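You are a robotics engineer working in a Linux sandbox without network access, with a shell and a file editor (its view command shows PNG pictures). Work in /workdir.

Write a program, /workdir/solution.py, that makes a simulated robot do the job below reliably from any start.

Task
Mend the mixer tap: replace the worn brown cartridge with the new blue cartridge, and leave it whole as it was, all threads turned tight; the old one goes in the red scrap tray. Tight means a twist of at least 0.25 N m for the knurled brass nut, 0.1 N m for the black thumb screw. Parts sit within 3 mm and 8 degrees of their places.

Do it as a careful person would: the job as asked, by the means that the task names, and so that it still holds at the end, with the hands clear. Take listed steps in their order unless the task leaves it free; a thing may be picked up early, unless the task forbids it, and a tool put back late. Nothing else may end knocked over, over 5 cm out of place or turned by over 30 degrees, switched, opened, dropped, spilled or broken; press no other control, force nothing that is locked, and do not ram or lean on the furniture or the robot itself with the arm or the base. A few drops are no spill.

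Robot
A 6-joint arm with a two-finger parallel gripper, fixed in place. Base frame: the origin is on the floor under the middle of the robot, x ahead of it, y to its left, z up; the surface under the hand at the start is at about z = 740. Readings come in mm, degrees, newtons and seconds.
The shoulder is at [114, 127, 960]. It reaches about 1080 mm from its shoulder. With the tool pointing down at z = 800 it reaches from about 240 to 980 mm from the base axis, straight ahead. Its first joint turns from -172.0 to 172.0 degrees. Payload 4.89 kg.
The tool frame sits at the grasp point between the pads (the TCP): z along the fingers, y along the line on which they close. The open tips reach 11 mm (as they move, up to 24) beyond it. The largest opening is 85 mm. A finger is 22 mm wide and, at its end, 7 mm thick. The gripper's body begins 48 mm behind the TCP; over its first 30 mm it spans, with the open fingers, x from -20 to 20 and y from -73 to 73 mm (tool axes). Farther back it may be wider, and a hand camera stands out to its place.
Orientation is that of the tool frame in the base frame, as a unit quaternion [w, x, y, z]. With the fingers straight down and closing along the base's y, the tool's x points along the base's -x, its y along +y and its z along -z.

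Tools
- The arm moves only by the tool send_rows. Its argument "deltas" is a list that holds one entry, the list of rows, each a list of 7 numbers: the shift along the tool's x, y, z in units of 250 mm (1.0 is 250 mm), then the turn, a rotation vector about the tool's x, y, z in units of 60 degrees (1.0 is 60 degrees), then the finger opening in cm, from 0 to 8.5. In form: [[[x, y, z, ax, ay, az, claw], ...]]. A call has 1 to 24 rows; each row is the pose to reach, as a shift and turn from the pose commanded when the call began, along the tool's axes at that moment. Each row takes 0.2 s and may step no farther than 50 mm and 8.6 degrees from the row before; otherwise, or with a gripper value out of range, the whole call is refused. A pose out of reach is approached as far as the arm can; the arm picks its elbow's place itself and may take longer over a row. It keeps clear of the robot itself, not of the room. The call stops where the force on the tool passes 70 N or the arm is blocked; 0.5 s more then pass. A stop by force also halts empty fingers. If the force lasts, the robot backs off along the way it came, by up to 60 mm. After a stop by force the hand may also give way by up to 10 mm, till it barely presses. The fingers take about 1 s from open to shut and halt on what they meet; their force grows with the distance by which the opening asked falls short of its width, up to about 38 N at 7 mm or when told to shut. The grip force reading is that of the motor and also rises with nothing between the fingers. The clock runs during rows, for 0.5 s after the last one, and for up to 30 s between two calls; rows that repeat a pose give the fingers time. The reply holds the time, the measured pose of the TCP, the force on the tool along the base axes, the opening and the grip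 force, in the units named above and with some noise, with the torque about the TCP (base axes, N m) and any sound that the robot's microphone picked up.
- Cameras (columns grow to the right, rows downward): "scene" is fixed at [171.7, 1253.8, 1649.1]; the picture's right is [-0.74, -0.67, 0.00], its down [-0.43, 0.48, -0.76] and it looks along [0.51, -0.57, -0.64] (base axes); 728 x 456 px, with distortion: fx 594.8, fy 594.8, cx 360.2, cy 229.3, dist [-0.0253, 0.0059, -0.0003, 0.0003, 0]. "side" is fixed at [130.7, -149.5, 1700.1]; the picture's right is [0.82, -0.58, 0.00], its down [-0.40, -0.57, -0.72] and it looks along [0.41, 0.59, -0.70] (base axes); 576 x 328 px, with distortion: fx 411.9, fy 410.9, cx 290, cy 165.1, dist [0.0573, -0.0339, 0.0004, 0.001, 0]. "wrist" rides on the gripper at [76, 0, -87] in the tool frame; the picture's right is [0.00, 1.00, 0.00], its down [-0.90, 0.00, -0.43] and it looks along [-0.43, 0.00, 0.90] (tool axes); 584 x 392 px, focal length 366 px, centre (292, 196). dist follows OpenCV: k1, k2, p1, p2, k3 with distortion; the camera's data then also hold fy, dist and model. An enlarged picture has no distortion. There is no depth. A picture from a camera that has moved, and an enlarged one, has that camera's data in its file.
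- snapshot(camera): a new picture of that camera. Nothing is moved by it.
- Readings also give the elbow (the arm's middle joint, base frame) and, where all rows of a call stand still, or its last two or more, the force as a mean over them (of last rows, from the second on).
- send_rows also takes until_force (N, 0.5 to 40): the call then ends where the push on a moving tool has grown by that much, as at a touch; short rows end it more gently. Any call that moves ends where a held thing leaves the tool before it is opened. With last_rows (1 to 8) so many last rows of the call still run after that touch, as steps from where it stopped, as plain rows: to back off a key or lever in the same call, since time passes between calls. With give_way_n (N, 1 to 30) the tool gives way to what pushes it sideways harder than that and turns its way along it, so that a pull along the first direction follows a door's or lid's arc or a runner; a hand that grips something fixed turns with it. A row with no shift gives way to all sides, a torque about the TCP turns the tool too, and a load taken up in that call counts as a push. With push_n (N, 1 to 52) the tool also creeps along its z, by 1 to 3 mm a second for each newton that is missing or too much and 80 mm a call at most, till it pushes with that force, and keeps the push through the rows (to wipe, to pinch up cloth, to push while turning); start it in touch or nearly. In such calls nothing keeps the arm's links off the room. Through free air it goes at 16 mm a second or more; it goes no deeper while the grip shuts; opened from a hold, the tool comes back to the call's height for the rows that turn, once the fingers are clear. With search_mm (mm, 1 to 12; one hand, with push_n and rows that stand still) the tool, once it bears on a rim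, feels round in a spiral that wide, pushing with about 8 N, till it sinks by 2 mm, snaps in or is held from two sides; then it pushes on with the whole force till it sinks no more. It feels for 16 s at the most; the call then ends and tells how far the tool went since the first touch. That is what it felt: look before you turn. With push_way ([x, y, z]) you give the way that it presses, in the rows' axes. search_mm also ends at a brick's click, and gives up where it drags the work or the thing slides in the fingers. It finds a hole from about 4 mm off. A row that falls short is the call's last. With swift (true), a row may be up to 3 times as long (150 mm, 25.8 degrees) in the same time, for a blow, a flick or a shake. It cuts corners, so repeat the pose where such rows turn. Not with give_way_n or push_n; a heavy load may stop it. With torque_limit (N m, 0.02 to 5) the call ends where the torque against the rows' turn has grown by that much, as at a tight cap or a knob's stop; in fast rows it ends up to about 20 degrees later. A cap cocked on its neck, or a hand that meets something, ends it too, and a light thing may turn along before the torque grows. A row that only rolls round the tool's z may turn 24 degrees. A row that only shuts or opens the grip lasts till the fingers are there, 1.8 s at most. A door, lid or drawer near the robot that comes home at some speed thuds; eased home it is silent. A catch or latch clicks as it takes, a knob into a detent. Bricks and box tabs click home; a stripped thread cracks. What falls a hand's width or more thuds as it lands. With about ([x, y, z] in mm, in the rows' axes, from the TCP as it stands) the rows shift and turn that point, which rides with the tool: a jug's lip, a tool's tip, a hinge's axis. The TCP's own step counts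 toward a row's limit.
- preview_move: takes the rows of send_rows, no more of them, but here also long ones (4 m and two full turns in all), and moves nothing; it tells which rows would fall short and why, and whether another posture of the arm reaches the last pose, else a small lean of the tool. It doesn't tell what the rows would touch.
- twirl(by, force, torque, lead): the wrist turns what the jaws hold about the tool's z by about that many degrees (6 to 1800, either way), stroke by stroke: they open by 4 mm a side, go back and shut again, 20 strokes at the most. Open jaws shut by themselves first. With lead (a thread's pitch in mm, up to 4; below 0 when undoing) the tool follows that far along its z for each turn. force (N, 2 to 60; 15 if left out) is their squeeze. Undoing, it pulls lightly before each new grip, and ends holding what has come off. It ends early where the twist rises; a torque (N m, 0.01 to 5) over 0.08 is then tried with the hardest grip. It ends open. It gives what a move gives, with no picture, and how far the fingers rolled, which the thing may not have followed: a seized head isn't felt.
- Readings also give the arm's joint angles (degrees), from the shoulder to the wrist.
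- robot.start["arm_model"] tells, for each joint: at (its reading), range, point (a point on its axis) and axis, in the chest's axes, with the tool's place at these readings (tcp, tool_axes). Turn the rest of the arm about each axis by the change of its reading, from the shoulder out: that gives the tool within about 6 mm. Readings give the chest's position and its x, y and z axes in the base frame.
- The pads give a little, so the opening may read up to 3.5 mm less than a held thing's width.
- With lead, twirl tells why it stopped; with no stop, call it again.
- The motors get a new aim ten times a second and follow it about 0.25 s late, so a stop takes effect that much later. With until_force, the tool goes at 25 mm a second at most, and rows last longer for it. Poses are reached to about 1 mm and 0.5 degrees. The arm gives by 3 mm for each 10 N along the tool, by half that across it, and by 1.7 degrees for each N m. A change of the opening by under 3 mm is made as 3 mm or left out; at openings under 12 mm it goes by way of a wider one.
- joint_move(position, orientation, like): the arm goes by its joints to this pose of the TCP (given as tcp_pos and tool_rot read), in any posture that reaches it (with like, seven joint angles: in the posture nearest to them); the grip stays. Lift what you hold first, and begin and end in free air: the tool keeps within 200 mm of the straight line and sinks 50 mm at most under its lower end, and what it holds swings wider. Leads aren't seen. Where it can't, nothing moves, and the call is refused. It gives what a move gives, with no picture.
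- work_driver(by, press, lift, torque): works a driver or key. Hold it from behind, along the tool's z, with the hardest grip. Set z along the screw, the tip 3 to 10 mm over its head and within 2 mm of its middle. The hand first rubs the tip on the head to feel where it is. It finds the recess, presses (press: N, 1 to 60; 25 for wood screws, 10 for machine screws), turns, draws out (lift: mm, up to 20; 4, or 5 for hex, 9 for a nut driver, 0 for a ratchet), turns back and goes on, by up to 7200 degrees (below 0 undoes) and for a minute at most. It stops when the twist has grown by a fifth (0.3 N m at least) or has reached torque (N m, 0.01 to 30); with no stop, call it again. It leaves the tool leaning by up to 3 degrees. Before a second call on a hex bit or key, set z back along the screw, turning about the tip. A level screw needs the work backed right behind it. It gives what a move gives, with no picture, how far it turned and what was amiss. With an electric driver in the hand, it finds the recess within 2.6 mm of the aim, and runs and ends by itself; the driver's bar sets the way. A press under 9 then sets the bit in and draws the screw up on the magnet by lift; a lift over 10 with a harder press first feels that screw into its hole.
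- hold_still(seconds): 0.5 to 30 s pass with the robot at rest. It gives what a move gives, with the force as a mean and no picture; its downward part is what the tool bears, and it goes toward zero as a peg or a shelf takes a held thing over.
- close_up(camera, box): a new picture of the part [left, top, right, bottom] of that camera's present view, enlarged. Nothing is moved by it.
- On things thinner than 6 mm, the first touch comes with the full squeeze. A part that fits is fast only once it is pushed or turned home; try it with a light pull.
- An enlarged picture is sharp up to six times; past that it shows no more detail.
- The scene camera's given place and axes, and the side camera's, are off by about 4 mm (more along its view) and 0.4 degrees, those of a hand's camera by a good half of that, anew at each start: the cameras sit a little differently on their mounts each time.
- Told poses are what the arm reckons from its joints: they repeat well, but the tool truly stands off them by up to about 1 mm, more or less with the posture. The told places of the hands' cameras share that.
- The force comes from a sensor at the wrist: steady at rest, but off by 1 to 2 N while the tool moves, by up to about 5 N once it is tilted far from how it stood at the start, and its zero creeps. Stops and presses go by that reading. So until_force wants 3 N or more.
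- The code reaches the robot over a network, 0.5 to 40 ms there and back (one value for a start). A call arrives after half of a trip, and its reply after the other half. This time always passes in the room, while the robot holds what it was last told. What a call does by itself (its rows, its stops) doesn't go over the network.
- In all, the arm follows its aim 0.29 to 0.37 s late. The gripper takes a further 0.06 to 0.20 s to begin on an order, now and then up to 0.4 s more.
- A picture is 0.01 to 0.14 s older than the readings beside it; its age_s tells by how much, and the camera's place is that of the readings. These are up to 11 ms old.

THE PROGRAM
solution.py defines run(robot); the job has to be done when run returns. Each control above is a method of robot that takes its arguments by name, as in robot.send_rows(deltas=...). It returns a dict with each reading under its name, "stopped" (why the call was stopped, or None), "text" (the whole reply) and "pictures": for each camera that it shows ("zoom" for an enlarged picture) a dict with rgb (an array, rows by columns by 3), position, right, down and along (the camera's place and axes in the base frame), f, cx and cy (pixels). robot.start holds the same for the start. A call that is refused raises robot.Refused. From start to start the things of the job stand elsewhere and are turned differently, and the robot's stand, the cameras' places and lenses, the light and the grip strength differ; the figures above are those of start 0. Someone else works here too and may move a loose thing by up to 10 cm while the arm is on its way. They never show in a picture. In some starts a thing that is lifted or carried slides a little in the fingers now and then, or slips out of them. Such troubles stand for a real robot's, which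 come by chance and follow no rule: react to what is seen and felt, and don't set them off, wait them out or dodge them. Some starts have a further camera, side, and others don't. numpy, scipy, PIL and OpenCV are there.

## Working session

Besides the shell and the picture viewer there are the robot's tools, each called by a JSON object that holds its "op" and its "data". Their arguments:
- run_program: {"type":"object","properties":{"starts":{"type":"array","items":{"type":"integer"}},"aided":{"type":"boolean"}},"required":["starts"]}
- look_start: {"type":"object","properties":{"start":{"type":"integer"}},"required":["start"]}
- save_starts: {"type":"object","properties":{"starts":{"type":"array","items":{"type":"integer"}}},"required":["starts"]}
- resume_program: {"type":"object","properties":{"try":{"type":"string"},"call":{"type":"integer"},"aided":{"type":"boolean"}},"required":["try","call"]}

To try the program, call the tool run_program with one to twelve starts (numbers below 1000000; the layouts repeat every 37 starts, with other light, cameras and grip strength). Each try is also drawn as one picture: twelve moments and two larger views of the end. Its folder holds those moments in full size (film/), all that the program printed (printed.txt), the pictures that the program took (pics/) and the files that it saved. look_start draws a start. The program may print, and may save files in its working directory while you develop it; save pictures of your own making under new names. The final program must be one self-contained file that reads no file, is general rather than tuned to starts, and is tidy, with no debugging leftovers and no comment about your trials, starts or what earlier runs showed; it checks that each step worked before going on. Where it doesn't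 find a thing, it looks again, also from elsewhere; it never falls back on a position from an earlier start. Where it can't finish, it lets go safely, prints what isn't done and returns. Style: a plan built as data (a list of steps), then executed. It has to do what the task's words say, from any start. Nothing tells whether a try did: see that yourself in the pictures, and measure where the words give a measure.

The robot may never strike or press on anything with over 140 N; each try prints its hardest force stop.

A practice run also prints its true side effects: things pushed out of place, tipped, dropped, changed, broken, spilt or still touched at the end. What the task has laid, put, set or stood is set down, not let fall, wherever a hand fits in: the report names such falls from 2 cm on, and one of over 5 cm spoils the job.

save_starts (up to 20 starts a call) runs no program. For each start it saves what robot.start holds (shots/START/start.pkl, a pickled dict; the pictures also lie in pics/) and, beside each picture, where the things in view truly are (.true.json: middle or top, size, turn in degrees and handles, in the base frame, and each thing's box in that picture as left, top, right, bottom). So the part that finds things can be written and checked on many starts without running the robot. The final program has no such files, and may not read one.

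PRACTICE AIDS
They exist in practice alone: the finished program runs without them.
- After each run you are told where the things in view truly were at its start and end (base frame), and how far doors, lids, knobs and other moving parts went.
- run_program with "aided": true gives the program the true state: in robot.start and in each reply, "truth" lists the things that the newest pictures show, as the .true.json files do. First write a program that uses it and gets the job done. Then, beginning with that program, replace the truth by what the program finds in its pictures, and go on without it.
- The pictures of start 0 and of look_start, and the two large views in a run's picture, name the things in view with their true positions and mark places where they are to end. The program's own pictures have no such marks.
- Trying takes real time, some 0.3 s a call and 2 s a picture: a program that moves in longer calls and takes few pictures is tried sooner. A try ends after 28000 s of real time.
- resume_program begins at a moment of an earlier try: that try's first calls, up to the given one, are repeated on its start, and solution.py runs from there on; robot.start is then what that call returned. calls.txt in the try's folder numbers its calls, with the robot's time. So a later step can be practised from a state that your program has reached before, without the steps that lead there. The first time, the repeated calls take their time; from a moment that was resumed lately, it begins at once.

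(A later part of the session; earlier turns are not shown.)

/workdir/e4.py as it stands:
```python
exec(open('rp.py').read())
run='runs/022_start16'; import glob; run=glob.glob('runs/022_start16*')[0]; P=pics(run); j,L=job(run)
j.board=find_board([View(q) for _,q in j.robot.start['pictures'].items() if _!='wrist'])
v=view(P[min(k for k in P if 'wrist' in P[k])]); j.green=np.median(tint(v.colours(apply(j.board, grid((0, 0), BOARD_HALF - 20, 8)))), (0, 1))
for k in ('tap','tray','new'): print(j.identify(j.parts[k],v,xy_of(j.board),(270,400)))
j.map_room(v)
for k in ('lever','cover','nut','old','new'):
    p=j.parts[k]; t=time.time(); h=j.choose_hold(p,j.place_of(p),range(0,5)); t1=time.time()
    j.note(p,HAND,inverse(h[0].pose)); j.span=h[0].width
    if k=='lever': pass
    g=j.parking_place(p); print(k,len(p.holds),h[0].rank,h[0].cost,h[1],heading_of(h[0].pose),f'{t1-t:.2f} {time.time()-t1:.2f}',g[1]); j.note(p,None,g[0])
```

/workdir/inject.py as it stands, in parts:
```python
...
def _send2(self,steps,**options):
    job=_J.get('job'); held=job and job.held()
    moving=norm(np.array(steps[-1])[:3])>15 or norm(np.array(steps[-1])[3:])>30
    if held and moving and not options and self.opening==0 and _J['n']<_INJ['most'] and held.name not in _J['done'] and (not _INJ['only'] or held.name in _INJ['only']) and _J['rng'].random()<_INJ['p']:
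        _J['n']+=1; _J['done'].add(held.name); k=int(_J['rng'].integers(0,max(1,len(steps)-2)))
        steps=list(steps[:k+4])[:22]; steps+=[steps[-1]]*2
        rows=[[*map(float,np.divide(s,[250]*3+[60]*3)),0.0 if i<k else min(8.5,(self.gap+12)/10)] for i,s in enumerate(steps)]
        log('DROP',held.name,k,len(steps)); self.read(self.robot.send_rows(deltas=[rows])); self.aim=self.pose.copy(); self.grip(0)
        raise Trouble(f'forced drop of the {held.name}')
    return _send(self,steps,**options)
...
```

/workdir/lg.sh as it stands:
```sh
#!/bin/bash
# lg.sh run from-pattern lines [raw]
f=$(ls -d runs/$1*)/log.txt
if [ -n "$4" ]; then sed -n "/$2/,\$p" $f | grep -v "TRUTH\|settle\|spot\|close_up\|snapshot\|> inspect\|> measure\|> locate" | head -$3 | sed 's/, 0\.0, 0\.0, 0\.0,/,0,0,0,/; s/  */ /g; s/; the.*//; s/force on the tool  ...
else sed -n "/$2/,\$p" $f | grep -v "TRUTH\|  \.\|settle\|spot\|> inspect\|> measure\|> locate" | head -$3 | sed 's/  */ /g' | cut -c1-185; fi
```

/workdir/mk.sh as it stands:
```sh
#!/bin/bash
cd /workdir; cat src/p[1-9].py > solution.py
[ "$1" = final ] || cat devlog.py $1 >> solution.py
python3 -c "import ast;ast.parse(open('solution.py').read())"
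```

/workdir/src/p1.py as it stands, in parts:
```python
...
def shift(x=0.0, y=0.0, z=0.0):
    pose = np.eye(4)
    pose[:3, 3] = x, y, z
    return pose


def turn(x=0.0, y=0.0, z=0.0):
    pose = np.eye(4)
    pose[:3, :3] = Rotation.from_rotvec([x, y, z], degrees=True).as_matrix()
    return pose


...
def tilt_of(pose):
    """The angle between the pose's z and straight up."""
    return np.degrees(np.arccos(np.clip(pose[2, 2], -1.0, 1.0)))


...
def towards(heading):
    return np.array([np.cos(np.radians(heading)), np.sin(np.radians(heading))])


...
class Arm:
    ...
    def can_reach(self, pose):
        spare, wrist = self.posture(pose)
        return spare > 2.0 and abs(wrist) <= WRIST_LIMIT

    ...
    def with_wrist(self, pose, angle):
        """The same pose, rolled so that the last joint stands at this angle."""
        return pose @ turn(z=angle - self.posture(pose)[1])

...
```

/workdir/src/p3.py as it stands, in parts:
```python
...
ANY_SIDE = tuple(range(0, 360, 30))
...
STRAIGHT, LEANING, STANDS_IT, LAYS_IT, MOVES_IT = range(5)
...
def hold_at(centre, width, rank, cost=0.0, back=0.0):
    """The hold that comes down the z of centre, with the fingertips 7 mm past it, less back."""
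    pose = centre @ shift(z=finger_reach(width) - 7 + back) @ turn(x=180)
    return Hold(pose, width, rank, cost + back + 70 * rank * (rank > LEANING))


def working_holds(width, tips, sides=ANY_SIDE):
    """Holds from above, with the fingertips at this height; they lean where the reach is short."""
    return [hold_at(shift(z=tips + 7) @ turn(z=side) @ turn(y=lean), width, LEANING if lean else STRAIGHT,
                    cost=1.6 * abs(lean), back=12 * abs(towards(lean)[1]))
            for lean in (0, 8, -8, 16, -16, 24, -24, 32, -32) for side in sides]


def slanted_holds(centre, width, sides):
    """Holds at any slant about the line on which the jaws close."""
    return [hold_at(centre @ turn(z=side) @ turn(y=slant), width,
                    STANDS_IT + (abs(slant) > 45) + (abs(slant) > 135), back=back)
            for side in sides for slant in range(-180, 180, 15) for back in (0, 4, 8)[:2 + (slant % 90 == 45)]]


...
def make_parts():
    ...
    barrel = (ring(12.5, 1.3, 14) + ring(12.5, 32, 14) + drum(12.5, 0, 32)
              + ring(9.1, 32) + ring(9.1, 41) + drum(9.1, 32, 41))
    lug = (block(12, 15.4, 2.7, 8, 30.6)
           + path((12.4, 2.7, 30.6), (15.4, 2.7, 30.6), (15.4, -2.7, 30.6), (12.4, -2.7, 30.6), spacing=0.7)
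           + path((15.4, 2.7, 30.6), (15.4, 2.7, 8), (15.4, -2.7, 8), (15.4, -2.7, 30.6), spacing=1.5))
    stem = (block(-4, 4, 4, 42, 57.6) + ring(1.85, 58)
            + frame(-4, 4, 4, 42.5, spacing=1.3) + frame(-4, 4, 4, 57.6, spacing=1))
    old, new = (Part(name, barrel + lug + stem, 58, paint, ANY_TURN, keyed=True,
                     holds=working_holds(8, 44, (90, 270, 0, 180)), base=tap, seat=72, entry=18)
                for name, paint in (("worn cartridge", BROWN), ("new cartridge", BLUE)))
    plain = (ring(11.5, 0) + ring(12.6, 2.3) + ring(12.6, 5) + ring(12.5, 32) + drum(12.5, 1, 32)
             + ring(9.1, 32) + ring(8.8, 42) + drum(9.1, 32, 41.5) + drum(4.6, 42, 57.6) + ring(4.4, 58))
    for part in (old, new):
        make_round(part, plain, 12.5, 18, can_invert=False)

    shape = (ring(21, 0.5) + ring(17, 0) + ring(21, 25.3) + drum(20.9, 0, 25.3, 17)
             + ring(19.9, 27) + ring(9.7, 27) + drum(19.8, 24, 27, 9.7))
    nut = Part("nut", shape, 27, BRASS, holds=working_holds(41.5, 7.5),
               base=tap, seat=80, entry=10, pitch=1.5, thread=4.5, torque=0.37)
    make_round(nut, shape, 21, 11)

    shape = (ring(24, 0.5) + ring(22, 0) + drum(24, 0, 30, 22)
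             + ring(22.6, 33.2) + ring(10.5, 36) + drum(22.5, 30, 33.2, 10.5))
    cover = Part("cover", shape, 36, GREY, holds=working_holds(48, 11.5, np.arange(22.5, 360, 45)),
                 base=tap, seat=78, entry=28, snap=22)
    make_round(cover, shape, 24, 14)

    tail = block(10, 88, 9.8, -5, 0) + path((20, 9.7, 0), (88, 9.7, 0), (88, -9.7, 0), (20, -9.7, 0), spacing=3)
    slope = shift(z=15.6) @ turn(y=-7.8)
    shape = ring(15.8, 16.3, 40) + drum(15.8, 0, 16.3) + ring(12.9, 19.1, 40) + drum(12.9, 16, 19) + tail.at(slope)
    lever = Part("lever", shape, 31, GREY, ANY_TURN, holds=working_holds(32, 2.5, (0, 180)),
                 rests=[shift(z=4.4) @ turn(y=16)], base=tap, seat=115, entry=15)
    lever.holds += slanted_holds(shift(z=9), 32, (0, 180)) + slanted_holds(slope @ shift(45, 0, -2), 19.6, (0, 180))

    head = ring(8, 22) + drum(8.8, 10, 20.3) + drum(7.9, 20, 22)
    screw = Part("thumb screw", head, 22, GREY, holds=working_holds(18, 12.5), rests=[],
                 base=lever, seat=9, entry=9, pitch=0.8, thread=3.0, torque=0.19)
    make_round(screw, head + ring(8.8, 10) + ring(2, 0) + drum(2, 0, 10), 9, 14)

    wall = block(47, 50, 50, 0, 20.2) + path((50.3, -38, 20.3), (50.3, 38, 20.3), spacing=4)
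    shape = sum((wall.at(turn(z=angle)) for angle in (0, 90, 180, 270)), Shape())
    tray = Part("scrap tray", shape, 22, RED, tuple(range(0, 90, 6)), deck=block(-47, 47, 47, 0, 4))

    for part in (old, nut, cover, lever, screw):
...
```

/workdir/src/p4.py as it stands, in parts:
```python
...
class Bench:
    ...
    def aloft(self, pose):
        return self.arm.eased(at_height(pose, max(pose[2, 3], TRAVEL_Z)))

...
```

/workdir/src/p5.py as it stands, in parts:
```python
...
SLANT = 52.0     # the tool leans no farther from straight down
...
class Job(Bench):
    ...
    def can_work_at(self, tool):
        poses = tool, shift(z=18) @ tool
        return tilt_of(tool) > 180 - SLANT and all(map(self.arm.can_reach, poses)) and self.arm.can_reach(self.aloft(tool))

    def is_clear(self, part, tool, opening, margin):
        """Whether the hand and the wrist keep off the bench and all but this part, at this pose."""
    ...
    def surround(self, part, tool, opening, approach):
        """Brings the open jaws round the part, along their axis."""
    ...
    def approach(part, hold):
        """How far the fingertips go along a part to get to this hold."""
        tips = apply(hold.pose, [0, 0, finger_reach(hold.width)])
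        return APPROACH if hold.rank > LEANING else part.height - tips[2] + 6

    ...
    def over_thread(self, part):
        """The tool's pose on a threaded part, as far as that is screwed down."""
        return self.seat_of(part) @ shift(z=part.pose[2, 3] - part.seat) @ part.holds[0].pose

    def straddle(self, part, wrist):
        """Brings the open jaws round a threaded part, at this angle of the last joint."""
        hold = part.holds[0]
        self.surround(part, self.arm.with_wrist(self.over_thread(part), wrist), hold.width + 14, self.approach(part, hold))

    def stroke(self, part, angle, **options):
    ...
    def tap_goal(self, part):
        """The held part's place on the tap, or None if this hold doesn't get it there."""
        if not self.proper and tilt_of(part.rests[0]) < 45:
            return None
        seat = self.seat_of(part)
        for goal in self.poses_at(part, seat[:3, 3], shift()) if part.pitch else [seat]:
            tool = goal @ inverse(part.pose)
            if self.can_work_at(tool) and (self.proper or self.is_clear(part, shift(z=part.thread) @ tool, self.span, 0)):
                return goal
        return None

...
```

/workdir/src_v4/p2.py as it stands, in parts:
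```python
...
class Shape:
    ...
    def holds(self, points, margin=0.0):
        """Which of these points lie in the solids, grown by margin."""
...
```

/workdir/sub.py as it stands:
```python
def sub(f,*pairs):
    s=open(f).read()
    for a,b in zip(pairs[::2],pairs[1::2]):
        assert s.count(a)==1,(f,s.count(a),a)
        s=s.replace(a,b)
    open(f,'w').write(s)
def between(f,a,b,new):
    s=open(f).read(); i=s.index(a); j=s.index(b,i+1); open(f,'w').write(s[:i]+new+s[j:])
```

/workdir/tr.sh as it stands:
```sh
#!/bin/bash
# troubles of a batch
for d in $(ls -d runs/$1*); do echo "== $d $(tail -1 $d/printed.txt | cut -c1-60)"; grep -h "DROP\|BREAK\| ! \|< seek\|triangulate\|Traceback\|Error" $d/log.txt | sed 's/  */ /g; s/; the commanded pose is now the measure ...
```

```bash
cd /workdir && python3 - <<'E'
from sub import *
between('src/p3.py','def working_holds','def slanted_holds','''def working_holds(width, tips, *choices):
    """Holds from above, with the fingertips at this height; they lean where the reach is short.

    Each choice lists headings of the tool; the better ones come first.
    """
    return [hold_at(shift(z=tips + 7) @ turn(z=side) @ turn(y=lean), width, LEANING if lean else STRAIGHT,
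                    cost=1.6 * abs(lean) + 1.5 * order, back=12 * abs(towards(lean)[1]))
            for lean in (0, 8, -8, 16, -16, 24, -24, 32, -32)
            for order, sides in enumerate(choices) for side in sides]


''')
sub('src/p3.py','working_holds(8, 44, (90, 270, 0, 180))','working_holds(8, 44, [90, 270], [0], [180])',
'working_holds(41.5, 7.5)','working_holds(41.5, 7.5, ANY_SIDE)','working_holds(32, 2.5, (0, 180))','working_holds(32, 2.5, [0], [180])','working_holds(18, 12.5)','working_holds(18, 12.5, ANY_SIDE)')
sub('src/p5.py','''        poses = tool, shift(z=18) @ tool
        return tilt_of(tool) > 180 - SLANT and all(map(self.arm.can_reach, poses)) and self.arm.can_reach(self.aloft(tool))
''','''        reaches = self.arm.can_reach
        return tilt_of(tool) > 180 - SLANT and reaches(tool) and reaches(shift(z=18) @ tool) and reaches(self.aloft(tool))
'''.replace('return tilt_of(tool) > 180 - SLANT and reaches(tool) and reaches(shift(z=18) @ tool) and reaches(self.aloft(tool))','return (tilt_of(tool) > 180 - SLANT and reaches(tool) and reaches(shift(z=18) @ tool)\n                and reaches(self.aloft(tool)))'),
'''        hold = part.holds[0]
        self.surround(part, self.arm.with_wrist(self.over_thread(part), wrist), hold.width + 14, self.approach(part, hold))
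''','''        hold, tool = part.holds[0], self.arm.with_wrist(self.over_thread(part), wrist)
        self.surround(part, tool, hold.width + 14, self.approach(part, hold))
''','''            if self.can_work_at(tool) and (self.proper or self.is_clear(part, shift(z=part.thread) @ tool, self.span, 0)):
''','''            has_room = self.proper or self.is_clear(part, shift(z=part.thread) @ tool, self.span, 0)
            if has_room and self.can_work_at(tool):
''')
E
./mk.sh; python3 undef.py; python3 e4.py; sed -i "s/^_INJ=.*/_INJ=dict(p=0.07,most=2,torque=False,salt=0,only=None)/" inject.py; ./mk.sh inject.py
```

```text
undefined set()
attrs set()
unused {'__add__', 'run'} set()
long []
True
True
True
lever 226 0 0.0 14 0.0 0.03 0.47 [754.23 472.26 749.  ]
cover 1416 0 0.0 14 22.5 0.13 0.46 [844.17 456.89 749.  ]
nut 1452 0 0.0 14 29.999999999999996 0.13 0.46 [843.42 276.89 749.  ]
old 1380 0 0.0 14 89.99999999999999 0.11 0.45 [739.61 562.32 749.  ]
new 1380 0 0.0 14 -90.00000000000001 0.13 0.46 [708.17 217.45 749.  ]
```

{"op": "run_program", "data": {"starts": [20,25,26,33], "aided": true}}

```text
start 20: the program ran to its end; ended at 343 s after 185 calls; force stops 0; side effects: none; picture: runs/024_start20/film.png
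truly, at the start (base frame, mm): mixer tap middle [804.0, 418.0, 794.0], turned -87.0 degrees; blue cartridge middle [795.0, 271.0, 778.0], turned -63.0 degrees; tap lever middle [798.0, 418.0, 879.0], turned -87.0 degrees; chrome cover middle [834.0, 420.0, 845.0], turned -87.0 degrees; black thumb screw middle [834.0, 420.0, 884.0], turned -87.0 degrees; scrap top [777.0, 119.0, 753.0], turned 41.0 degrees
truly, at the end (base frame, mm): mixer tap middle [804.0, 418.0, 794.0], turned -87.0 degrees; blue cartridge middle [795.0, 271.0, 778.0], turned -63.0 degrees; tap lever middle [802.0, 531.0, 757.0], turned -60.0 degrees; knurled brass nut middle [864.0, 191.0, 763.0], turned -29.0 degrees; chrome cover middle [894.0, 297.0, 767.0], turned -90.0 degrees; black thumb screw middle [831.0, 548.0, 772.0], turned 148.0 degrees; worn brown cartridge middle [777.0, 122.0, 782.0], turned 180.0 degrees; scrap top [777.0, 119.0, 753.0], turned 41.0 degrees; red scrap tray middle [777.0, 119.0, 760.0], turned 41.0 degrees; green work board middle [847.0, 348.0, 754.0], turned -90.0 degrees
Could not take off the cover: the arm was stopped in row 6: the held thing left the tool; the commanded pose is now the measured one.
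,_cmp(self,parts[0]))
                                                                                                          ~~~~^^^^^^^^^^^^^^^
  File "solution.py", line 1626, in _cmp
    P=job.place_of(part); out=f"{part.name} at {P[:3,3]} h{heading_of(P):.1f} lean{tilt_of(P):.1f}"+" FALLEN"*part.fallen
                                                                                                    ~~~~~~~~~^~~~~~~~~~~~
TypeError: can't multiply sequence by non-int of type 'numpy.bool'

start 25: the program ran to its end; ended at 289 s after 167 calls; force stops 0; side effects: none; picture: runs/024_start25/film.png
truly, at the start (base frame, mm): mixer tap middle [703.0, 503.0, 794.0], turned -105.0 degrees; blue cartridge middle [763.0, 350.0, 778.0], turned -96.0 degrees; tap lever middle [697.0, 505.0, 879.0], turned -105.0 degrees; chrome cover middle [732.0, 495.0, 845.0], turned -105.0 degrees; black thumb screw middle [732.0, 495.0, 884.0], turned -105.0 degrees; scrap top [707.0, 242.0, 753.0], turned -90.0 degrees; red scrap tray middle [707.0, 242.0, 760.0], turned -90.0 degrees
truly, at the end (base frame, mm): mixer tap middle [703.0, 503.0, 794.0], turned -105.0 degrees; blue cartridge middle [763.0, 350.0, 778.0], turned -96.0 degrees; tap lever middle [726.0, 614.0, 757.0], turned -91.0 degrees; knurled brass nut middle [676.0, 674.0, 763.0], turned -32.0 degrees; chrome cover middle [675.0, 388.0, 767.0], turned -90.0 degrees; black thumb screw middle [759.0, 613.0, 772.0], turned 119.0 degrees; worn brown cartridge middle [707.0, 244.0, 782.0], turned -180.0 degrees; scrap top [707.0, 242.0, 753.0], turned -90.0 degrees; red scrap tray middle [707.0, 242.0, 760.0], turned -90.0 degrees; green work board middle [753.0, 486.0, 754.0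], turned -90.0 degrees
,_cmp(self,parts[0]))
                                                                                                          ~~~~^^^^^^^^^^^^^^^
  File "solution.py", line 1626, in _cmp
    P=job.place_of(part); out=f"{part.name} at {P[:3,3]} h{heading_of(P):.1f} lean{tilt_of(P):.1f}"+" FALLEN"*part.fallen
                                                                                                    ~~~~~~~~~^~~~~~~~~~~~
TypeError: can't multiply sequence by non-int of type 'numpy.bool'

start 26: the program ran to its end; ended at 291 s after 171 calls; force stops 0; side effects: none; picture: runs/024_start26/film.png
truly, at the start (base frame, mm): mixer tap middle [756.0, 424.0, 794.0], turned -77.0 degrees; blue cartridge middle [825.0, 305.0, 778.0], turned 170.0 degrees; tap lever middle [750.0, 422.0, 879.0], turned -77.0 degrees; chrome cover middle [786.0, 430.0, 845.0], turned -77.0 degrees; black thumb screw middle [786.0, 430.0, 884.0], turned -77.0 degrees; scrap top [733.0, 165.0, 753.0], turned -14.0 degrees; red scrap tray middle [733.0, 165.0, 760.0], turned -14.0 degrees
truly, at the end (base frame, mm): mixer tap middle [756.0, 423.0, 794.0], turned -77.0 degrees; blue cartridge middle [825.0, 305.0, 778.0], turned 170.0 degrees; tap lever middle [707.0, 526.0, 757.0], turned -59.0 degrees; knurled brass nut middle [727.0, 621.0, 763.0], turned 24.0 degrees; chrome cover middle [720.0, 290.0, 767.0], turned -90.0 degrees; black thumb screw middle [735.0, 543.0, 772.0], turned 152.0 degrees; worn brown cartridge middle [733.0, 166.0, 782.0], turned -180.0 degrees; scrap top [733.0, 165.0, 753.0], turned -14.0 degrees; red scrap tray middle [733.0, 165.0, 760.0], turned -14.0 degrees; green work board middle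 [772.0, 389.0, 754.0], turned -91.0 degrees
,_cmp(self,parts[0]))
                                                                                                          ~~~~^^^^^^^^^^^^^^^
  File "solution.py", line 1626, in _cmp
    P=job.place_of(part); out=f"{part.name} at {P[:3,3]} h{heading_of(P):.1f} lean{tilt_of(P):.1f}"+" FALLEN"*part.fallen
                                                                                                    ~~~~~~~~~^~~~~~~~~~~~
TypeError: can't multiply sequence by non-int of type 'numpy.bool'

start 33: the program ran to its end; ended at 330 s after 179 calls; force stops 0; side effects: none; picture: runs/024_start33/film.png
truly, at the start (base frame, mm): mixer tap middle [791.0, 369.0, 794.0], turned -91.0 degrees; blue cartridge middle [758.0, 255.0, 778.0], turned -89.0 degrees; tap lever middle [784.0, 369.0, 879.0], turned -91.0 degrees; chrome cover middle [821.0, 368.0, 845.0], turned -91.0 degrees; black thumb screw middle [821.0, 368.0, 884.0], turned -91.0 degrees; scrap top [761.0, 156.0, 753.0], turned 58.0 degrees
truly, at the end (base frame, mm): mixer tap middle [790.0, 369.0, 794.0], turned -91.0 degrees; blue cartridge middle [758.0, 255.0, 778.0], turned -89.0 degrees; tap lever middle [774.0, 494.0, 757.0], turned -90.0 degrees; knurled brass nut middle [878.0, 135.0, 763.0], turned -28.0 degrees; chrome cover middle [888.0, 244.0, 767.0], turned -111.0 degrees; black thumb screw middle [807.0, 494.0, 772.0], turned 119.0 degrees; worn brown cartridge middle [764.0, 153.0, 782.0], turned 180.0 degrees; scrap top [760.0, 156.0, 753.0], turned 58.0 degrees; red scrap tray middle [760.0, 156.0, 760.0], turned 58.0 degrees; green work board middle [802.0, 391.0, 754.0], turned -89.0 degrees
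Could not take off the cover: forced drop of the cover.
,_cmp(self,parts[0]))
                                                                                                          ~~~~^^^^^^^^^^^^^^^
  File "solution.py", line 1626, in _cmp
    P=job.place_of(part); out=f"{part.name} at {P[:3,3]} h{heading_of(P):.1f} lean{tilt_of(P):.1f}"+" FALLEN"*part.fallen
                                                                                                    ~~~~~~~~~^~~~~~~~~~~~
TypeError: can't multiply sequence by non-int of type 'numpy.bool'
```

```bash
cd /workdir && sed -i 's/" FALLEN"\*part.fallen/" FALLEN"*bool(part.fallen)/' devlog.py && ./tr.sh 024 && ./lg.sh 024_start33 "DROP" 50; ./mk.sh inject.py
```

```text
== runs/024_start20 
 168.2 #93 ! set_down the arm was stopped in row 6: the held thing left the tool [('chrome cover', [894.0, 296.0, 767.0], -90.0, 0, 93)]
 195.9 #108 triangulate 3 [893.31 297.03 767. ] [893.42 297.14 749.65] h10 tilt1 share 0.74
 195.9 #108 < seek None s0.45 cover at [893.42 297.14 749. ] h157.3 lean0.0 | err[-0.58 0.14 0. ] -22.7 tilt0
 341.8 #185 Traceback (most recent call last):
TypeError: can't multiply sequence by non-int of type 'numpy.bool'
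== runs/024_start25 
 287.6 #167 Traceback (most recent call last):
TypeError: can't multiply sequence by non-int of type 'numpy.bool'
== runs/024_start26 
 290.3 #171 Traceback (most recent call last):
TypeError: can't multiply sequence by non-int of type 'numpy.bool'
== runs/024_start33 
 162.4 #91 DROP cover 0 5
 166.0 #93 ! set_down forced drop of the cover [('chrome cover', [888.0, 244.0, 767.0], -111.0, 0, 93)]
 188.2 #107 triangulate 3 [887.28 242.97 767. ] [887.07 243.46 748.69] h0 tilt1 share 0.74
 188.2 #107 < seek None s0.45 cover at [887.07 243.46 749. ] h143.6 lean0.0 | err[-0.93 -0.54 0. ] -15.4 tilt0
 328.7 #179 Traceback (most recent call last):
TypeError: can't multiply sequence by non-int of type 'numpy.bool'
 162.4 #91 DROP cover 0 5
 166.0 #93 ! set_down forced drop of the cover [('chrome cover', [888.0, 244.0, 767.0], -111.0, 0, 93)]
 166.0 #93 > recover
 169.5 #96 > seek cover
 171.3 #98 > survey cover
 188.2 #107 triangulate 3 [887.28 242.97 767. ] [887.07 243.46 748.69] h0 tilt1 share 0.74
 188.2 #107 < survey True s0.45 cover at [887.07 243.46 749. ] h143.6 lean0.0 | err[-0.93 -0.54 0. ] -15.4 tilt0
 188.2 #107 < seek None s0.45 cover at [887.07 243.46 749. ] h143.6 lean0.0 | err[-0.93 -0.54 0. ] -15.4 tilt0
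 188.2 #107 > undo nut
 220.9 #111 < measure True s0.85 tap at [820.19 368.01 749. ] h178.4 lean0.0 | err[ 0.5 -0.16 0. ] -0.6 tilt0
 220.9 #111 > surround nut
 266.6 #131 > is_fast
 271.1 #135 < is_fast False
 271.1 #135 > lift nut
 273.9 #138 < inspect True s0.89 nut at [820.36 368.12 900.49] h178.3 lean1.0 rel[ 0.7 -0.08 -29.72 -1.35 -0.56 176.8 ] | err[0.13 0.09 0.98] 118.3 tilt0
 273.9 #138 > lay_aside nut
 283.1 #143 > set_down nut
 286.5 #146 < inspect True s0.93 nut at [876.84 134.45 774.49] h-0.2 lean0.3 rel[ 1.41 0.31 -29.79 -1.17 -0.58 176.8 ] | err[-1.23 -0.52 0.99] 118.8 tilt1
 294.8 #150 > take worn cartridge
 297.1 #153 < measure True s0.93 tap at [820.03 367.88 749. ] h178.4 lean0.0 | err[ 0.35 -0.29 0. ] -0.6 tilt0
 297.1 #153 hold worn cartridge (0, 8, 14, 0, 0)
 297.1 #153 > surround worn cartridge
 307.4 #159 > lift worn cartridge
 310.2 #162 < inspect True s0.98 worn cartridge at [819.53 367.46 861.72] h178.6 lean0.5 rel[ -0.13 -0.46 -67.68 -0.35 0.83 -89.42] | err[-1.17 -0.67 -0.29] 0.6 tilt0
 313.7 #166 < measure True s0.81 scrap tray at [764.54 152.59 749. ] h-121.4 lean0.0 | err[ 4.54 -3.41 0. ] -89.4 tilt0
 313.7 #166 > set_down worn cartridge
 317.4 #169 < inspect True s0.99 worn cartridge at [763.23 151.58 779.47] h89.5 lean0.2 rel[ -0.07 0.22 -66.94 -0.49 0.75 -89.65] | err[-0.75 0.17 1.46] -0.5 tilt0
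 326.1 #176 < measure True s0.99 scrap tray at [759.65 155.68 749. ] h-121.7 lean0.0 | err[-0.35 -0.32 0. ] -89.7 tilt0
 328.7 #179 Traceback (most recent call last):
 File "solution.py", line 1668, in run
 try: _run(_Robot(robot))
 ~~~~^^^^^^^^^^^^^^^
 File "solution.py", line 1591, in run
 if not job.perform(*step):
 ~~~~~~~~~~~^^^^^^^
 File "solution.py", line 1564, in perform
 step(self, *(self.parts[name] for name in names))
 ~~~~^^^^^^^^^^^^^^^^^^^^^^^^^^^^^^^^^^^^^^^^^^^^^
 File "solution.py", line 1503, in scrap
 if not self.is_scrapped(part):
 ~~~~~~~~~~~~~~~~^^^^^^
 File "solution.py", line 1446, in is_scrapped
 self.locate(part)
 ~~~~~~~~~~~^^^^^^
 File "solution.py", line 1638, in g
 try: r=f(self,*a,**k)
 ~^^^^^^^^^^^^^
 File "solution.py", line 1050, in locate
 if self.measure(thing):
 ~~~~~~~~~~~~^^^^^^^
```

```bash
cd /workdir && sed -i "s/^_INJ=.*/_INJ=dict(p=0.12,most=2,torque=False,salt=1,only=['worn cartridge','new cartridge','nut','cover'])/; s/    if held and moving and not options/    if held and moving and self.aim[2,3]>850 and not options/" inject.py; ./mk.sh inject.py
```

```text
(no output)
```

{"op": "run_program", "data": {"starts": [38,39,40,41,42,43,44,45,46,47,48,49], "aided": true}}

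```text
start 38: the program ran to its end; ended at 650 s after 422 calls; force stops 0; side effects: none; picture: runs/025_start38/film.png
truly, at the start (base frame, mm): mixer tap middle [752.0, 416.0, 794.0], turned -33.0 degrees; blue cartridge middle [753.0, 253.0, 778.0], turned 113.0 degrees; tap lever middle [749.0, 411.0, 879.0], turned -33.0 degrees; chrome cover middle [769.0, 442.0, 845.0], turned -33.0 degrees; black thumb screw middle [769.0, 442.0, 884.0], turned -33.0 degrees; scrap top [734.0, 169.0, 753.0], turned -80.0 degrees
truly, at the end (base frame, mm): mixer tap middle [753.0, 416.0, 794.0], turned -33.0 degrees; blue cartridge middle [769.0, 440.0, 850.0], turned -33.0 degrees; tap lever middle [750.0, 410.0, 879.0], turned -33.0 degrees; chrome cover middle [769.0, 441.0, 845.0], turned -33.0 degrees; black thumb screw middle [769.0, 441.0, 884.0], turned 162.0 degrees; worn brown cartridge middle [733.0, 167.0, 782.0], turned -2.0 degrees; scrap top [734.0, 169.0, 753.0], turned -80.0 degrees; green work board middle [736.0, 418.0, 754.0], turned -80.0 degrees; red scrap tray middle [734.0, 169.0, 760.0], turned -80.0 degrees
The tap is mended.

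start 39: the program ran to its end; ended at 700 s after 433 calls; force stops 0; side effects: none; picture: runs/025_start39/film.png
truly, at the start (base frame, mm): mixer tap middle [730.0, 403.0, 794.0], turned -106.0 degrees; blue cartridge middle [691.0, 274.0, 778.0], turned 78.0 degrees; tap lever middle [724.0, 405.0, 879.0], turned -106.0 degrees; chrome cover middle [760.0, 395.0, 845.0], turned -106.0 degrees; black thumb screw middle [760.0, 395.0, 884.0], turned -106.0 degrees; scrap top [671.0, 180.0, 753.0], turned -89.0 degrees
truly, at the end (base frame, mm): mixer tap middle [730.0, 404.0, 794.0], turned -106.0 degrees; blue cartridge middle [759.0, 397.0, 850.0], turned -106.0 degrees; tap lever middle [725.0, 406.0, 879.0], turned -106.0 degrees; chrome cover middle [760.0, 396.0, 845.0], turned -95.0 degrees; black thumb screw middle [760.0, 396.0, 884.0], turned 102.0 degrees; worn brown cartridge middle [672.0, 182.0, 782.0], turned -178.0 degrees; scrap top [671.0, 180.0, 753.0], turned -89.0 degrees; green work board middle [713.0, 426.0, 754.0], turned -89.0 degrees; red scrap tray middle [671.0, 180.0, 760.0], turned -89.0 degrees
Could not take off the cover: forced drop of the cover.
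The tap is mended.

start 40: the program ran to its end; ended at 1024 s after 581 calls; force stops 0; side effects: mx worn was dropped, not set down; picture: runs/025_start40/film.png
truly, at the start (base frame, mm): mixer tap middle [802.0, 370.0, 794.0], turned -76.0 degrees; blue cartridge middle [768.0, 228.0, 778.0], turned -57.0 degrees; tap lever middle [796.0, 369.0, 879.0], turned -76.0 degrees; chrome cover middle [832.0, 378.0, 845.0], turned -76.0 degrees; black thumb screw middle [832.0, 378.0, 884.0], turned -76.0 degrees; scrap top [736.0, 144.0, 753.0], turned -92.0 degrees
truly, at the end (base frame, mm): mixer tap middle [802.0, 370.0, 794.0], turned -76.0 degrees; blue cartridge middle [830.0, 378.0, 850.0], turned -76.0 degrees; tap lever middle [795.0, 369.0, 879.0], turned -76.0 degrees; chrome cover middle [831.0, 378.0, 845.0], turned -73.0 degrees; black thumb screw middle [831.0, 378.0, 884.0], turned 137.0 degrees; worn brown cartridge middle [735.0, 144.0, 782.0], turned 179.0 degrees; scrap top [735.0, 142.0, 753.0], turned -93.0 degrees; green work board middle [787.0, 388.0, 754.0], turned -92.0 degrees; red scrap tray middle [735.0, 142.0, 760.0], turned -93.0 degrees
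Could not put the worn cartridge in the scrap tray: forced drop of the worn cartridge.
Could not screw the nut on tight: forced drop of the nut.
The tap is mended.

start 41: the program ran to its end; ended at 985 s after 563 calls; force stops 0; side effects: none; picture: runs/025_start41/film.png
truly, at the start (base frame, mm): mixer tap middle [754.0, 477.0, 794.0], turned -42.0 degrees; blue cartridge middle [721.0, 342.0, 778.0], turned 177.0 degrees; tap lever middle [750.0, 473.0, 879.0], turned -42.0 degrees; chrome cover middle [774.0, 500.0, 845.0], turned -42.0 degrees; black thumb screw middle [774.0, 500.0, 884.0], turned -42.0 degrees; scrap top [704.0, 215.0, 753.0], turned 110.0 degrees; red scrap tray middle [704.0, 215.0, 760.0], turned 110.0 degrees
truly, at the end (base frame, mm): mixer tap middle [754.0, 478.0, 794.0], turned -42.0 degrees; blue cartridge middle [773.0, 500.0, 850.0], turned -40.0 degrees; tap lever middle [750.0, 473.0, 879.0], turned -40.0 degrees; chrome cover middle [774.0, 501.0, 845.0], turned -42.0 degrees; black thumb screw middle [774.0, 501.0, 884.0], turned 170.0 degrees; worn brown cartridge middle [700.0, 217.0, 782.0], turned -108.0 degrees; scrap top [703.0, 216.0, 753.0], turned 110.0 degrees; green work board middle [748.0, 440.0, 754.0], turned -91.0 degrees; red scrap tray middle [703.0, 216.0, 760.0], turned 110.0 degrees
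Could not take off the nut: forced drop of the nut.
Could not put the worn cartridge in the scrap tray: forced drop of the worn cartridge.
Could not put the worn cartridge in the scrap tray: the arm was stopped in row 6: the held thing left the tool; the commanded pose is now the measured one.
The tap is mended.

start 42: the program ran to its end; ended at 940 s after 539 calls; force stops 0; side effects: none; picture: runs/025_start42/film.png
truly, at the start (base frame, mm): mixer tap middle [665.0, 491.0, 794.0], turned -113.0 degrees; blue cartridge middle [698.0, 309.0, 778.0], turned -176.0 degrees; tap lever middle [660.0, 494.0, 879.0], turned -113.0 degrees; chrome cover middle [693.0, 479.0, 845.0], turned -113.0 degrees; black thumb screw middle [693.0, 479.0, 884.0], turned -113.0 degrees; scrap top [671.0, 189.0, 753.0], turned -85.0 degrees; red scrap tray middle [671.0, 189.0, 760.0], turned -85.0 degrees
truly, at the end (base frame, mm): mixer tap middle [666.0, 491.0, 794.0], turned -113.0 degrees; blue cartridge middle [693.0, 480.0, 850.0], turned -114.0 degrees; tap lever middle [660.0, 494.0, 879.0], turned -114.0 degrees; chrome cover middle [694.0, 479.0, 845.0], turned -113.0 degrees; black thumb screw middle [694.0, 479.0, 884.0], turned 92.0 degrees; worn brown cartridge middle [673.0, 190.0, 782.0], turned -178.0 degrees; scrap top [672.0, 189.0, 753.0], turned -85.0 degrees; green work board middle [716.0, 414.0, 754.0], turned -87.0 degrees; red scrap tray middle [672.0, 189.0, 760.0], turned -85.0 degrees
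Could not take off the cover: forced drop of the cover.
Could not put in the new cartridge: forced drop of the new cartridge.
The tap is mended.

start 43: the program ran to its end; ended at 1137 s after 667 calls; force stops 0; side effects: none; picture: runs/025_start43/film.png
truly, at the start (base frame, mm): mixer tap middle [673.0, 449.0, 794.0], turned -84.0 degrees; blue cartridge middle [656.0, 346.0, 778.0], turned -30.0 degrees; tap lever middle [666.0, 448.0, 879.0], turned -84.0 degrees; chrome cover middle [703.0, 452.0, 845.0], turned -84.0 degrees; black thumb screw middle [703.0, 452.0, 884.0], turned -84.0 degrees; scrap top [624.0, 197.0, 753.0], turned -86.0 degrees; red scrap tray middle [624.0, 197.0, 760.0], turned -86.0 degrees
truly, at the end (base frame, mm): mixer tap middle [672.0, 448.0, 794.0], turned -84.0 degrees; blue cartridge middle [701.0, 451.0, 850.0], turned -84.0 degrees; tap lever middle [666.0, 448.0, 879.0], turned -84.0 degrees; chrome cover middle [702.0, 452.0, 845.0], turned -83.0 degrees; black thumb screw middle [702.0, 452.0, 884.0], turned 120.0 degrees; worn brown cartridge middle [624.0, 199.0, 782.0], turned -179.0 degrees; scrap top [624.0, 197.0, 753.0], turned -86.0 degrees; green work board middle [651.0, 445.0, 754.0], turned -86.0 degrees; red scrap tray middle [624.0, 197.0, 760.0], turned -86.0 degrees
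Could not put in the new cartridge: forced drop of the new cartridge.
Could not screw the nut on tight: the nut is no longer where it was.
Could not screw the nut on tight: forced drop of the nut.
The tap is mended.

start 44: the program ran to its end; ended at 1922 s after 675 calls; force stops 0; side effects: none; picture: runs/025_start44/film.png
truly, at the start (base frame, mm): mixer tap middle [769.0, 401.0, 794.0], turned -110.0 degrees; blue cartridge middle [841.0, 232.0, 778.0], turned -154.0 degrees; tap lever middle [764.0, 403.0, 879.0], turned -110.0 degrees; chrome cover middle [798.0, 391.0, 845.0], turned -110.0 degrees; black thumb screw middle [798.0, 391.0, 884.0], turned -110.0 degrees; scrap top [718.0, 67.0, 753.0], turned -90.0 degrees
truly, at the end (base frame, mm): mixer tap middle [770.0, 401.0, 794.0], turned -110.0 degrees; blue cartridge middle [797.0, 391.0, 850.0], turned -111.0 degrees; tap lever middle [705.0, 274.0, 757.0], turned -89.0 degrees; knurled brass nut middle [798.0, 391.0, 842.0], turned -169.0 degrees; chrome cover middle [737.0, 212.0, 773.0], turned -119.0 degrees; black thumb screw middle [738.0, 274.0, 772.0], turned 122.0 degrees; worn brown cartridge middle [719.0, 69.0, 782.0], turned -180.0 degrees; scrap top [719.0, 68.0, 753.0], turned -90.0 degrees; green work board middle [763.0, 313.0, 754.0], turned -90.0 degrees; red scrap tray middle [719.0, 68.0, 760.0], turned -90.0 degrees
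Could not take off the cover: forced drop of the cover.
Could not take off the nut: forced drop of the nut.
Could not press on the cover: the cover is no longer where it was.
Could not press on the cover: the cover can't be made out.
Could not press on the cover: the cover can't be made out.
Could not press on the cover: the cover can't be made out.
Could not press on the cover: the cover can't be made out.
Could not press on the cover: the cover can't be made out.
Could not press on the cover: the cover can't be made out.
Could not press on the cover: the cover can't be made out.
Not done: press on the cover; put on the lever; turn the thumb screw tight; see that the worn cartridge is still in the tray; take the hand clear.

start 45: the program ran to its end; ended at 449 s after 204 calls; force stops 0; side effects: none; picture: runs/025_start45/film.png
truly, at the start (base frame, mm): mixer tap middle [744.0, 366.0, 794.0], turned -87.0 degrees; blue cartridge middle [695.0, 265.0, 778.0], turned -85.0 degrees; tap lever middle [738.0, 366.0, 879.0], turned -87.0 degrees; chrome cover middle [774.0, 367.0, 845.0], turned -87.0 degrees; black thumb screw middle [774.0, 367.0, 884.0], turned -87.0 degrees; scrap top [734.0, 178.0, 753.0], turned -156.0 degrees; green work board middle [729.0, 404.0, 754.0], turned -85.0 degrees; red scrap tray middle [734.0, 178.0, 760.0], turned -156.0 degrees
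truly, at the end (base frame, mm): mixer tap middle [744.0, 366.0, 794.0], turned -87.0 degrees; blue cartridge middle [695.0, 265.0, 778.0], turned -85.0 degrees; tap lever middle [730.0, 477.0, 757.0], turned -60.0 degrees; knurled brass nut middle [774.0, 373.0, 864.0], turned 6.0 degrees; chrome cover middle [656.0, 517.0, 767.0], turned -90.0 degrees; black thumb screw middle [758.0, 493.0, 772.0], turned 148.0 degrees; worn brown cartridge middle [773.0, 367.0, 850.0], turned -87.0 degrees; scrap top [734.0, 178.0, 753.0], turned -156.0 degrees; green work board middle [729.0, 404.0, 754.0], turned -85.0 degrees; red scrap tray middle [734.0, 178.0, 760.0], turned -156.0 degrees
Could not take off the nut: forced drop of the nut.
Could not take off the nut: the hand can't get at the nut.
Could not take off the nut: the hand can't get at the nut.
Could not take off the nut: the hand can't get at the nut.
Could not take off the nut: the hand can't get at the nut.
Could not take off the nut: the hand can't get at the nut.
Could not take off the nut: the hand can't get at the nut.
Could not take off the nut: the hand can't get at the nut.
Not done: take off the nut; put the worn cartridge in the scrap tray; put in the new cartridge; screw the nut on tight; press on the cover; put on the lever; turn the thumb screw tight; see that the worn cartridge is still in the tray; take the hand clear.

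start 46: the program ran to its end; ended at 1015 s after 581 calls; force stops 0; side effects: none; picture: runs/025_start46/film.png
truly, at the start (base frame, mm): mixer tap middle [753.0, 438.0, 794.0], turned -50.0 degrees; blue cartridge middle [802.0, 236.0, 778.0], turned 115.0 degrees; tap lever middle [748.0, 434.0, 879.0], turned -50.0 degrees; chrome cover middle [776.0, 457.0, 845.0], turned -50.0 degrees; black thumb screw middle [776.0, 457.0, 884.0], turned -50.0 degrees; scrap top [748.0, 126.0, 753.0], turned -88.0 degrees
truly, at the end (base frame, mm): mixer tap middle [753.0, 438.0, 794.0], turned -50.0 degrees; blue cartridge middle [775.0, 457.0, 850.0], turned -49.0 degrees; tap lever middle [748.0, 433.0, 879.0], turned -49.0 degrees; chrome cover middle [776.0, 458.0, 845.0], turned -50.0 degrees; black thumb screw middle [776.0, 458.0, 884.0], turned 156.0 degrees; worn brown cartridge middle [746.0, 125.0, 782.0], turned -46.0 degrees; scrap top [748.0, 126.0, 753.0], turned -88.0 degrees; green work board middle [785.0, 372.0, 754.0], turned -88.0 degrees; red scrap tray middle [748.0, 126.0, 760.0], turned -88.0 degrees
Could not take off the nut: forced drop of the nut.
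Could not put the worn cartridge in the scrap tray: forced drop of the worn cartridge.
Could not screw the nut on tight: the nut doesn't meet the surface where it should.
The tap is mended.

start 47: the program ran to its end; ended at 716 s after 432 calls; force stops 0; side effects: none; picture: runs/025_start47/film.png
truly, at the start (base frame, mm): mixer tap middle [712.0, 563.0, 794.0], turned -52.0 degrees; blue cartridge middle [765.0, 376.0, 778.0], turned 80.0 degrees; tap lever middle [707.0, 559.0, 879.0], turned -52.0 degrees; chrome cover middle [736.0, 581.0, 845.0], turned -52.0 degrees; black thumb screw middle [736.0, 581.0, 884.0], turned -52.0 degrees; scrap top [708.0, 277.0, 753.0], turned 94.0 degrees
truly, at the end (base frame, mm): mixer tap middle [712.0, 563.0, 794.0], turned -52.0 degrees; blue cartridge middle [735.0, 581.0, 850.0], turned -53.0 degrees; tap lever middle [707.0, 559.0, 879.0], turned -53.0 degrees; chrome cover middle [736.0, 582.0, 845.0], turned -53.0 degrees; black thumb screw middle [736.0, 582.0, 884.0], turned 158.0 degrees; worn brown cartridge middle [705.0, 276.0, 782.0], turned -90.0 degrees; scrap top [708.0, 277.0, 753.0], turned 94.0 degrees; green work board middle [721.0, 510.0, 754.0], turned -85.0 degrees; red scrap tray middle [708.0, 277.0, 760.0], turned 94.0 degrees
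Could not put the worn cartridge in the scrap tray: forced drop of the worn cartridge.
The tap is mended.

start 48: the program ran to its end; ended at 814 s after 507 calls; force stops 0; side effects: none; picture: runs/025_start48/film.png
truly, at the start (base frame, mm): mixer tap middle [701.0, 510.0, 794.0], turned -68.0 degrees; blue cartridge middle [769.0, 380.0, 778.0], turned 172.0 degrees; tap lever middle [695.0, 508.0, 879.0], turned -68.0 degrees; chrome cover middle [729.0, 522.0, 845.0], turned -68.0 degrees; black thumb screw middle [729.0, 522.0, 884.0], turned -68.0 degrees; scrap top [667.0, 222.0, 753.0], turned -91.0 degrees
truly, at the end (base frame, mm): mixer tap middle [701.0, 510.0, 794.0], turned -68.0 degrees; blue cartridge middle [727.0, 520.0, 850.0], turned -68.0 degrees; tap lever middle [695.0, 507.0, 879.0], turned -68.0 degrees; chrome cover middle [729.0, 521.0, 845.0], turned -49.0 degrees; black thumb screw middle [729.0, 521.0, 884.0], turned 137.0 degrees; worn brown cartridge middle [667.0, 224.0, 782.0], turned -179.0 degrees; scrap top [667.0, 221.0, 753.0], turned -91.0 degrees; green work board middle [717.0, 465.0, 754.0], turned -91.0 degrees; red scrap tray middle [667.0, 221.0, 760.0], turned -91.0 degrees
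Could not take off the cover: forced drop of the cover.
Could not take off the nut: forced drop of the nut.
The tap is mended.

start 49: the program ran to its end; ended at 639 s after 407 calls; force stops 0; side effects: none; picture: runs/025_start49/film.png
truly, at the start (base frame, mm): mixer tap middle [693.0, 479.0, 794.0], turned -49.0 degrees; blue cartridge middle [755.0, 305.0, 778.0], turned 17.0 degrees; tap lever middle [688.0, 475.0, 879.0], turned -49.0 degrees; chrome cover middle [716.0, 499.0, 845.0], turned -49.0 degrees; black thumb screw middle [716.0, 499.0, 884.0], turned -49.0 degrees; scrap top [673.0, 152.0, 753.0], turned -44.0 degrees
truly, at the end (base frame, mm): mixer tap middle [692.0, 480.0, 794.0], turned -49.0 degrees; blue cartridge middle [714.0, 499.0, 850.0], turned -49.0 degrees; tap lever middle [687.0, 476.0, 879.0], turned -49.0 degrees; chrome cover middle [715.0, 500.0, 845.0], turned -50.0 degrees; black thumb screw middle [715.0, 500.0, 884.0], turned 162.0 degrees; worn brown cartridge middle [673.0, 152.0, 782.0], turned 0.0 degrees; scrap top [673.0, 152.0, 753.0], turned -44.0 degrees; green work board middle [714.0, 389.0, 754.0], turned -86.0 degrees; red scrap tray middle [673.0, 152.0, 760.0], turned -44.0 degrees
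The tap is mended.
```

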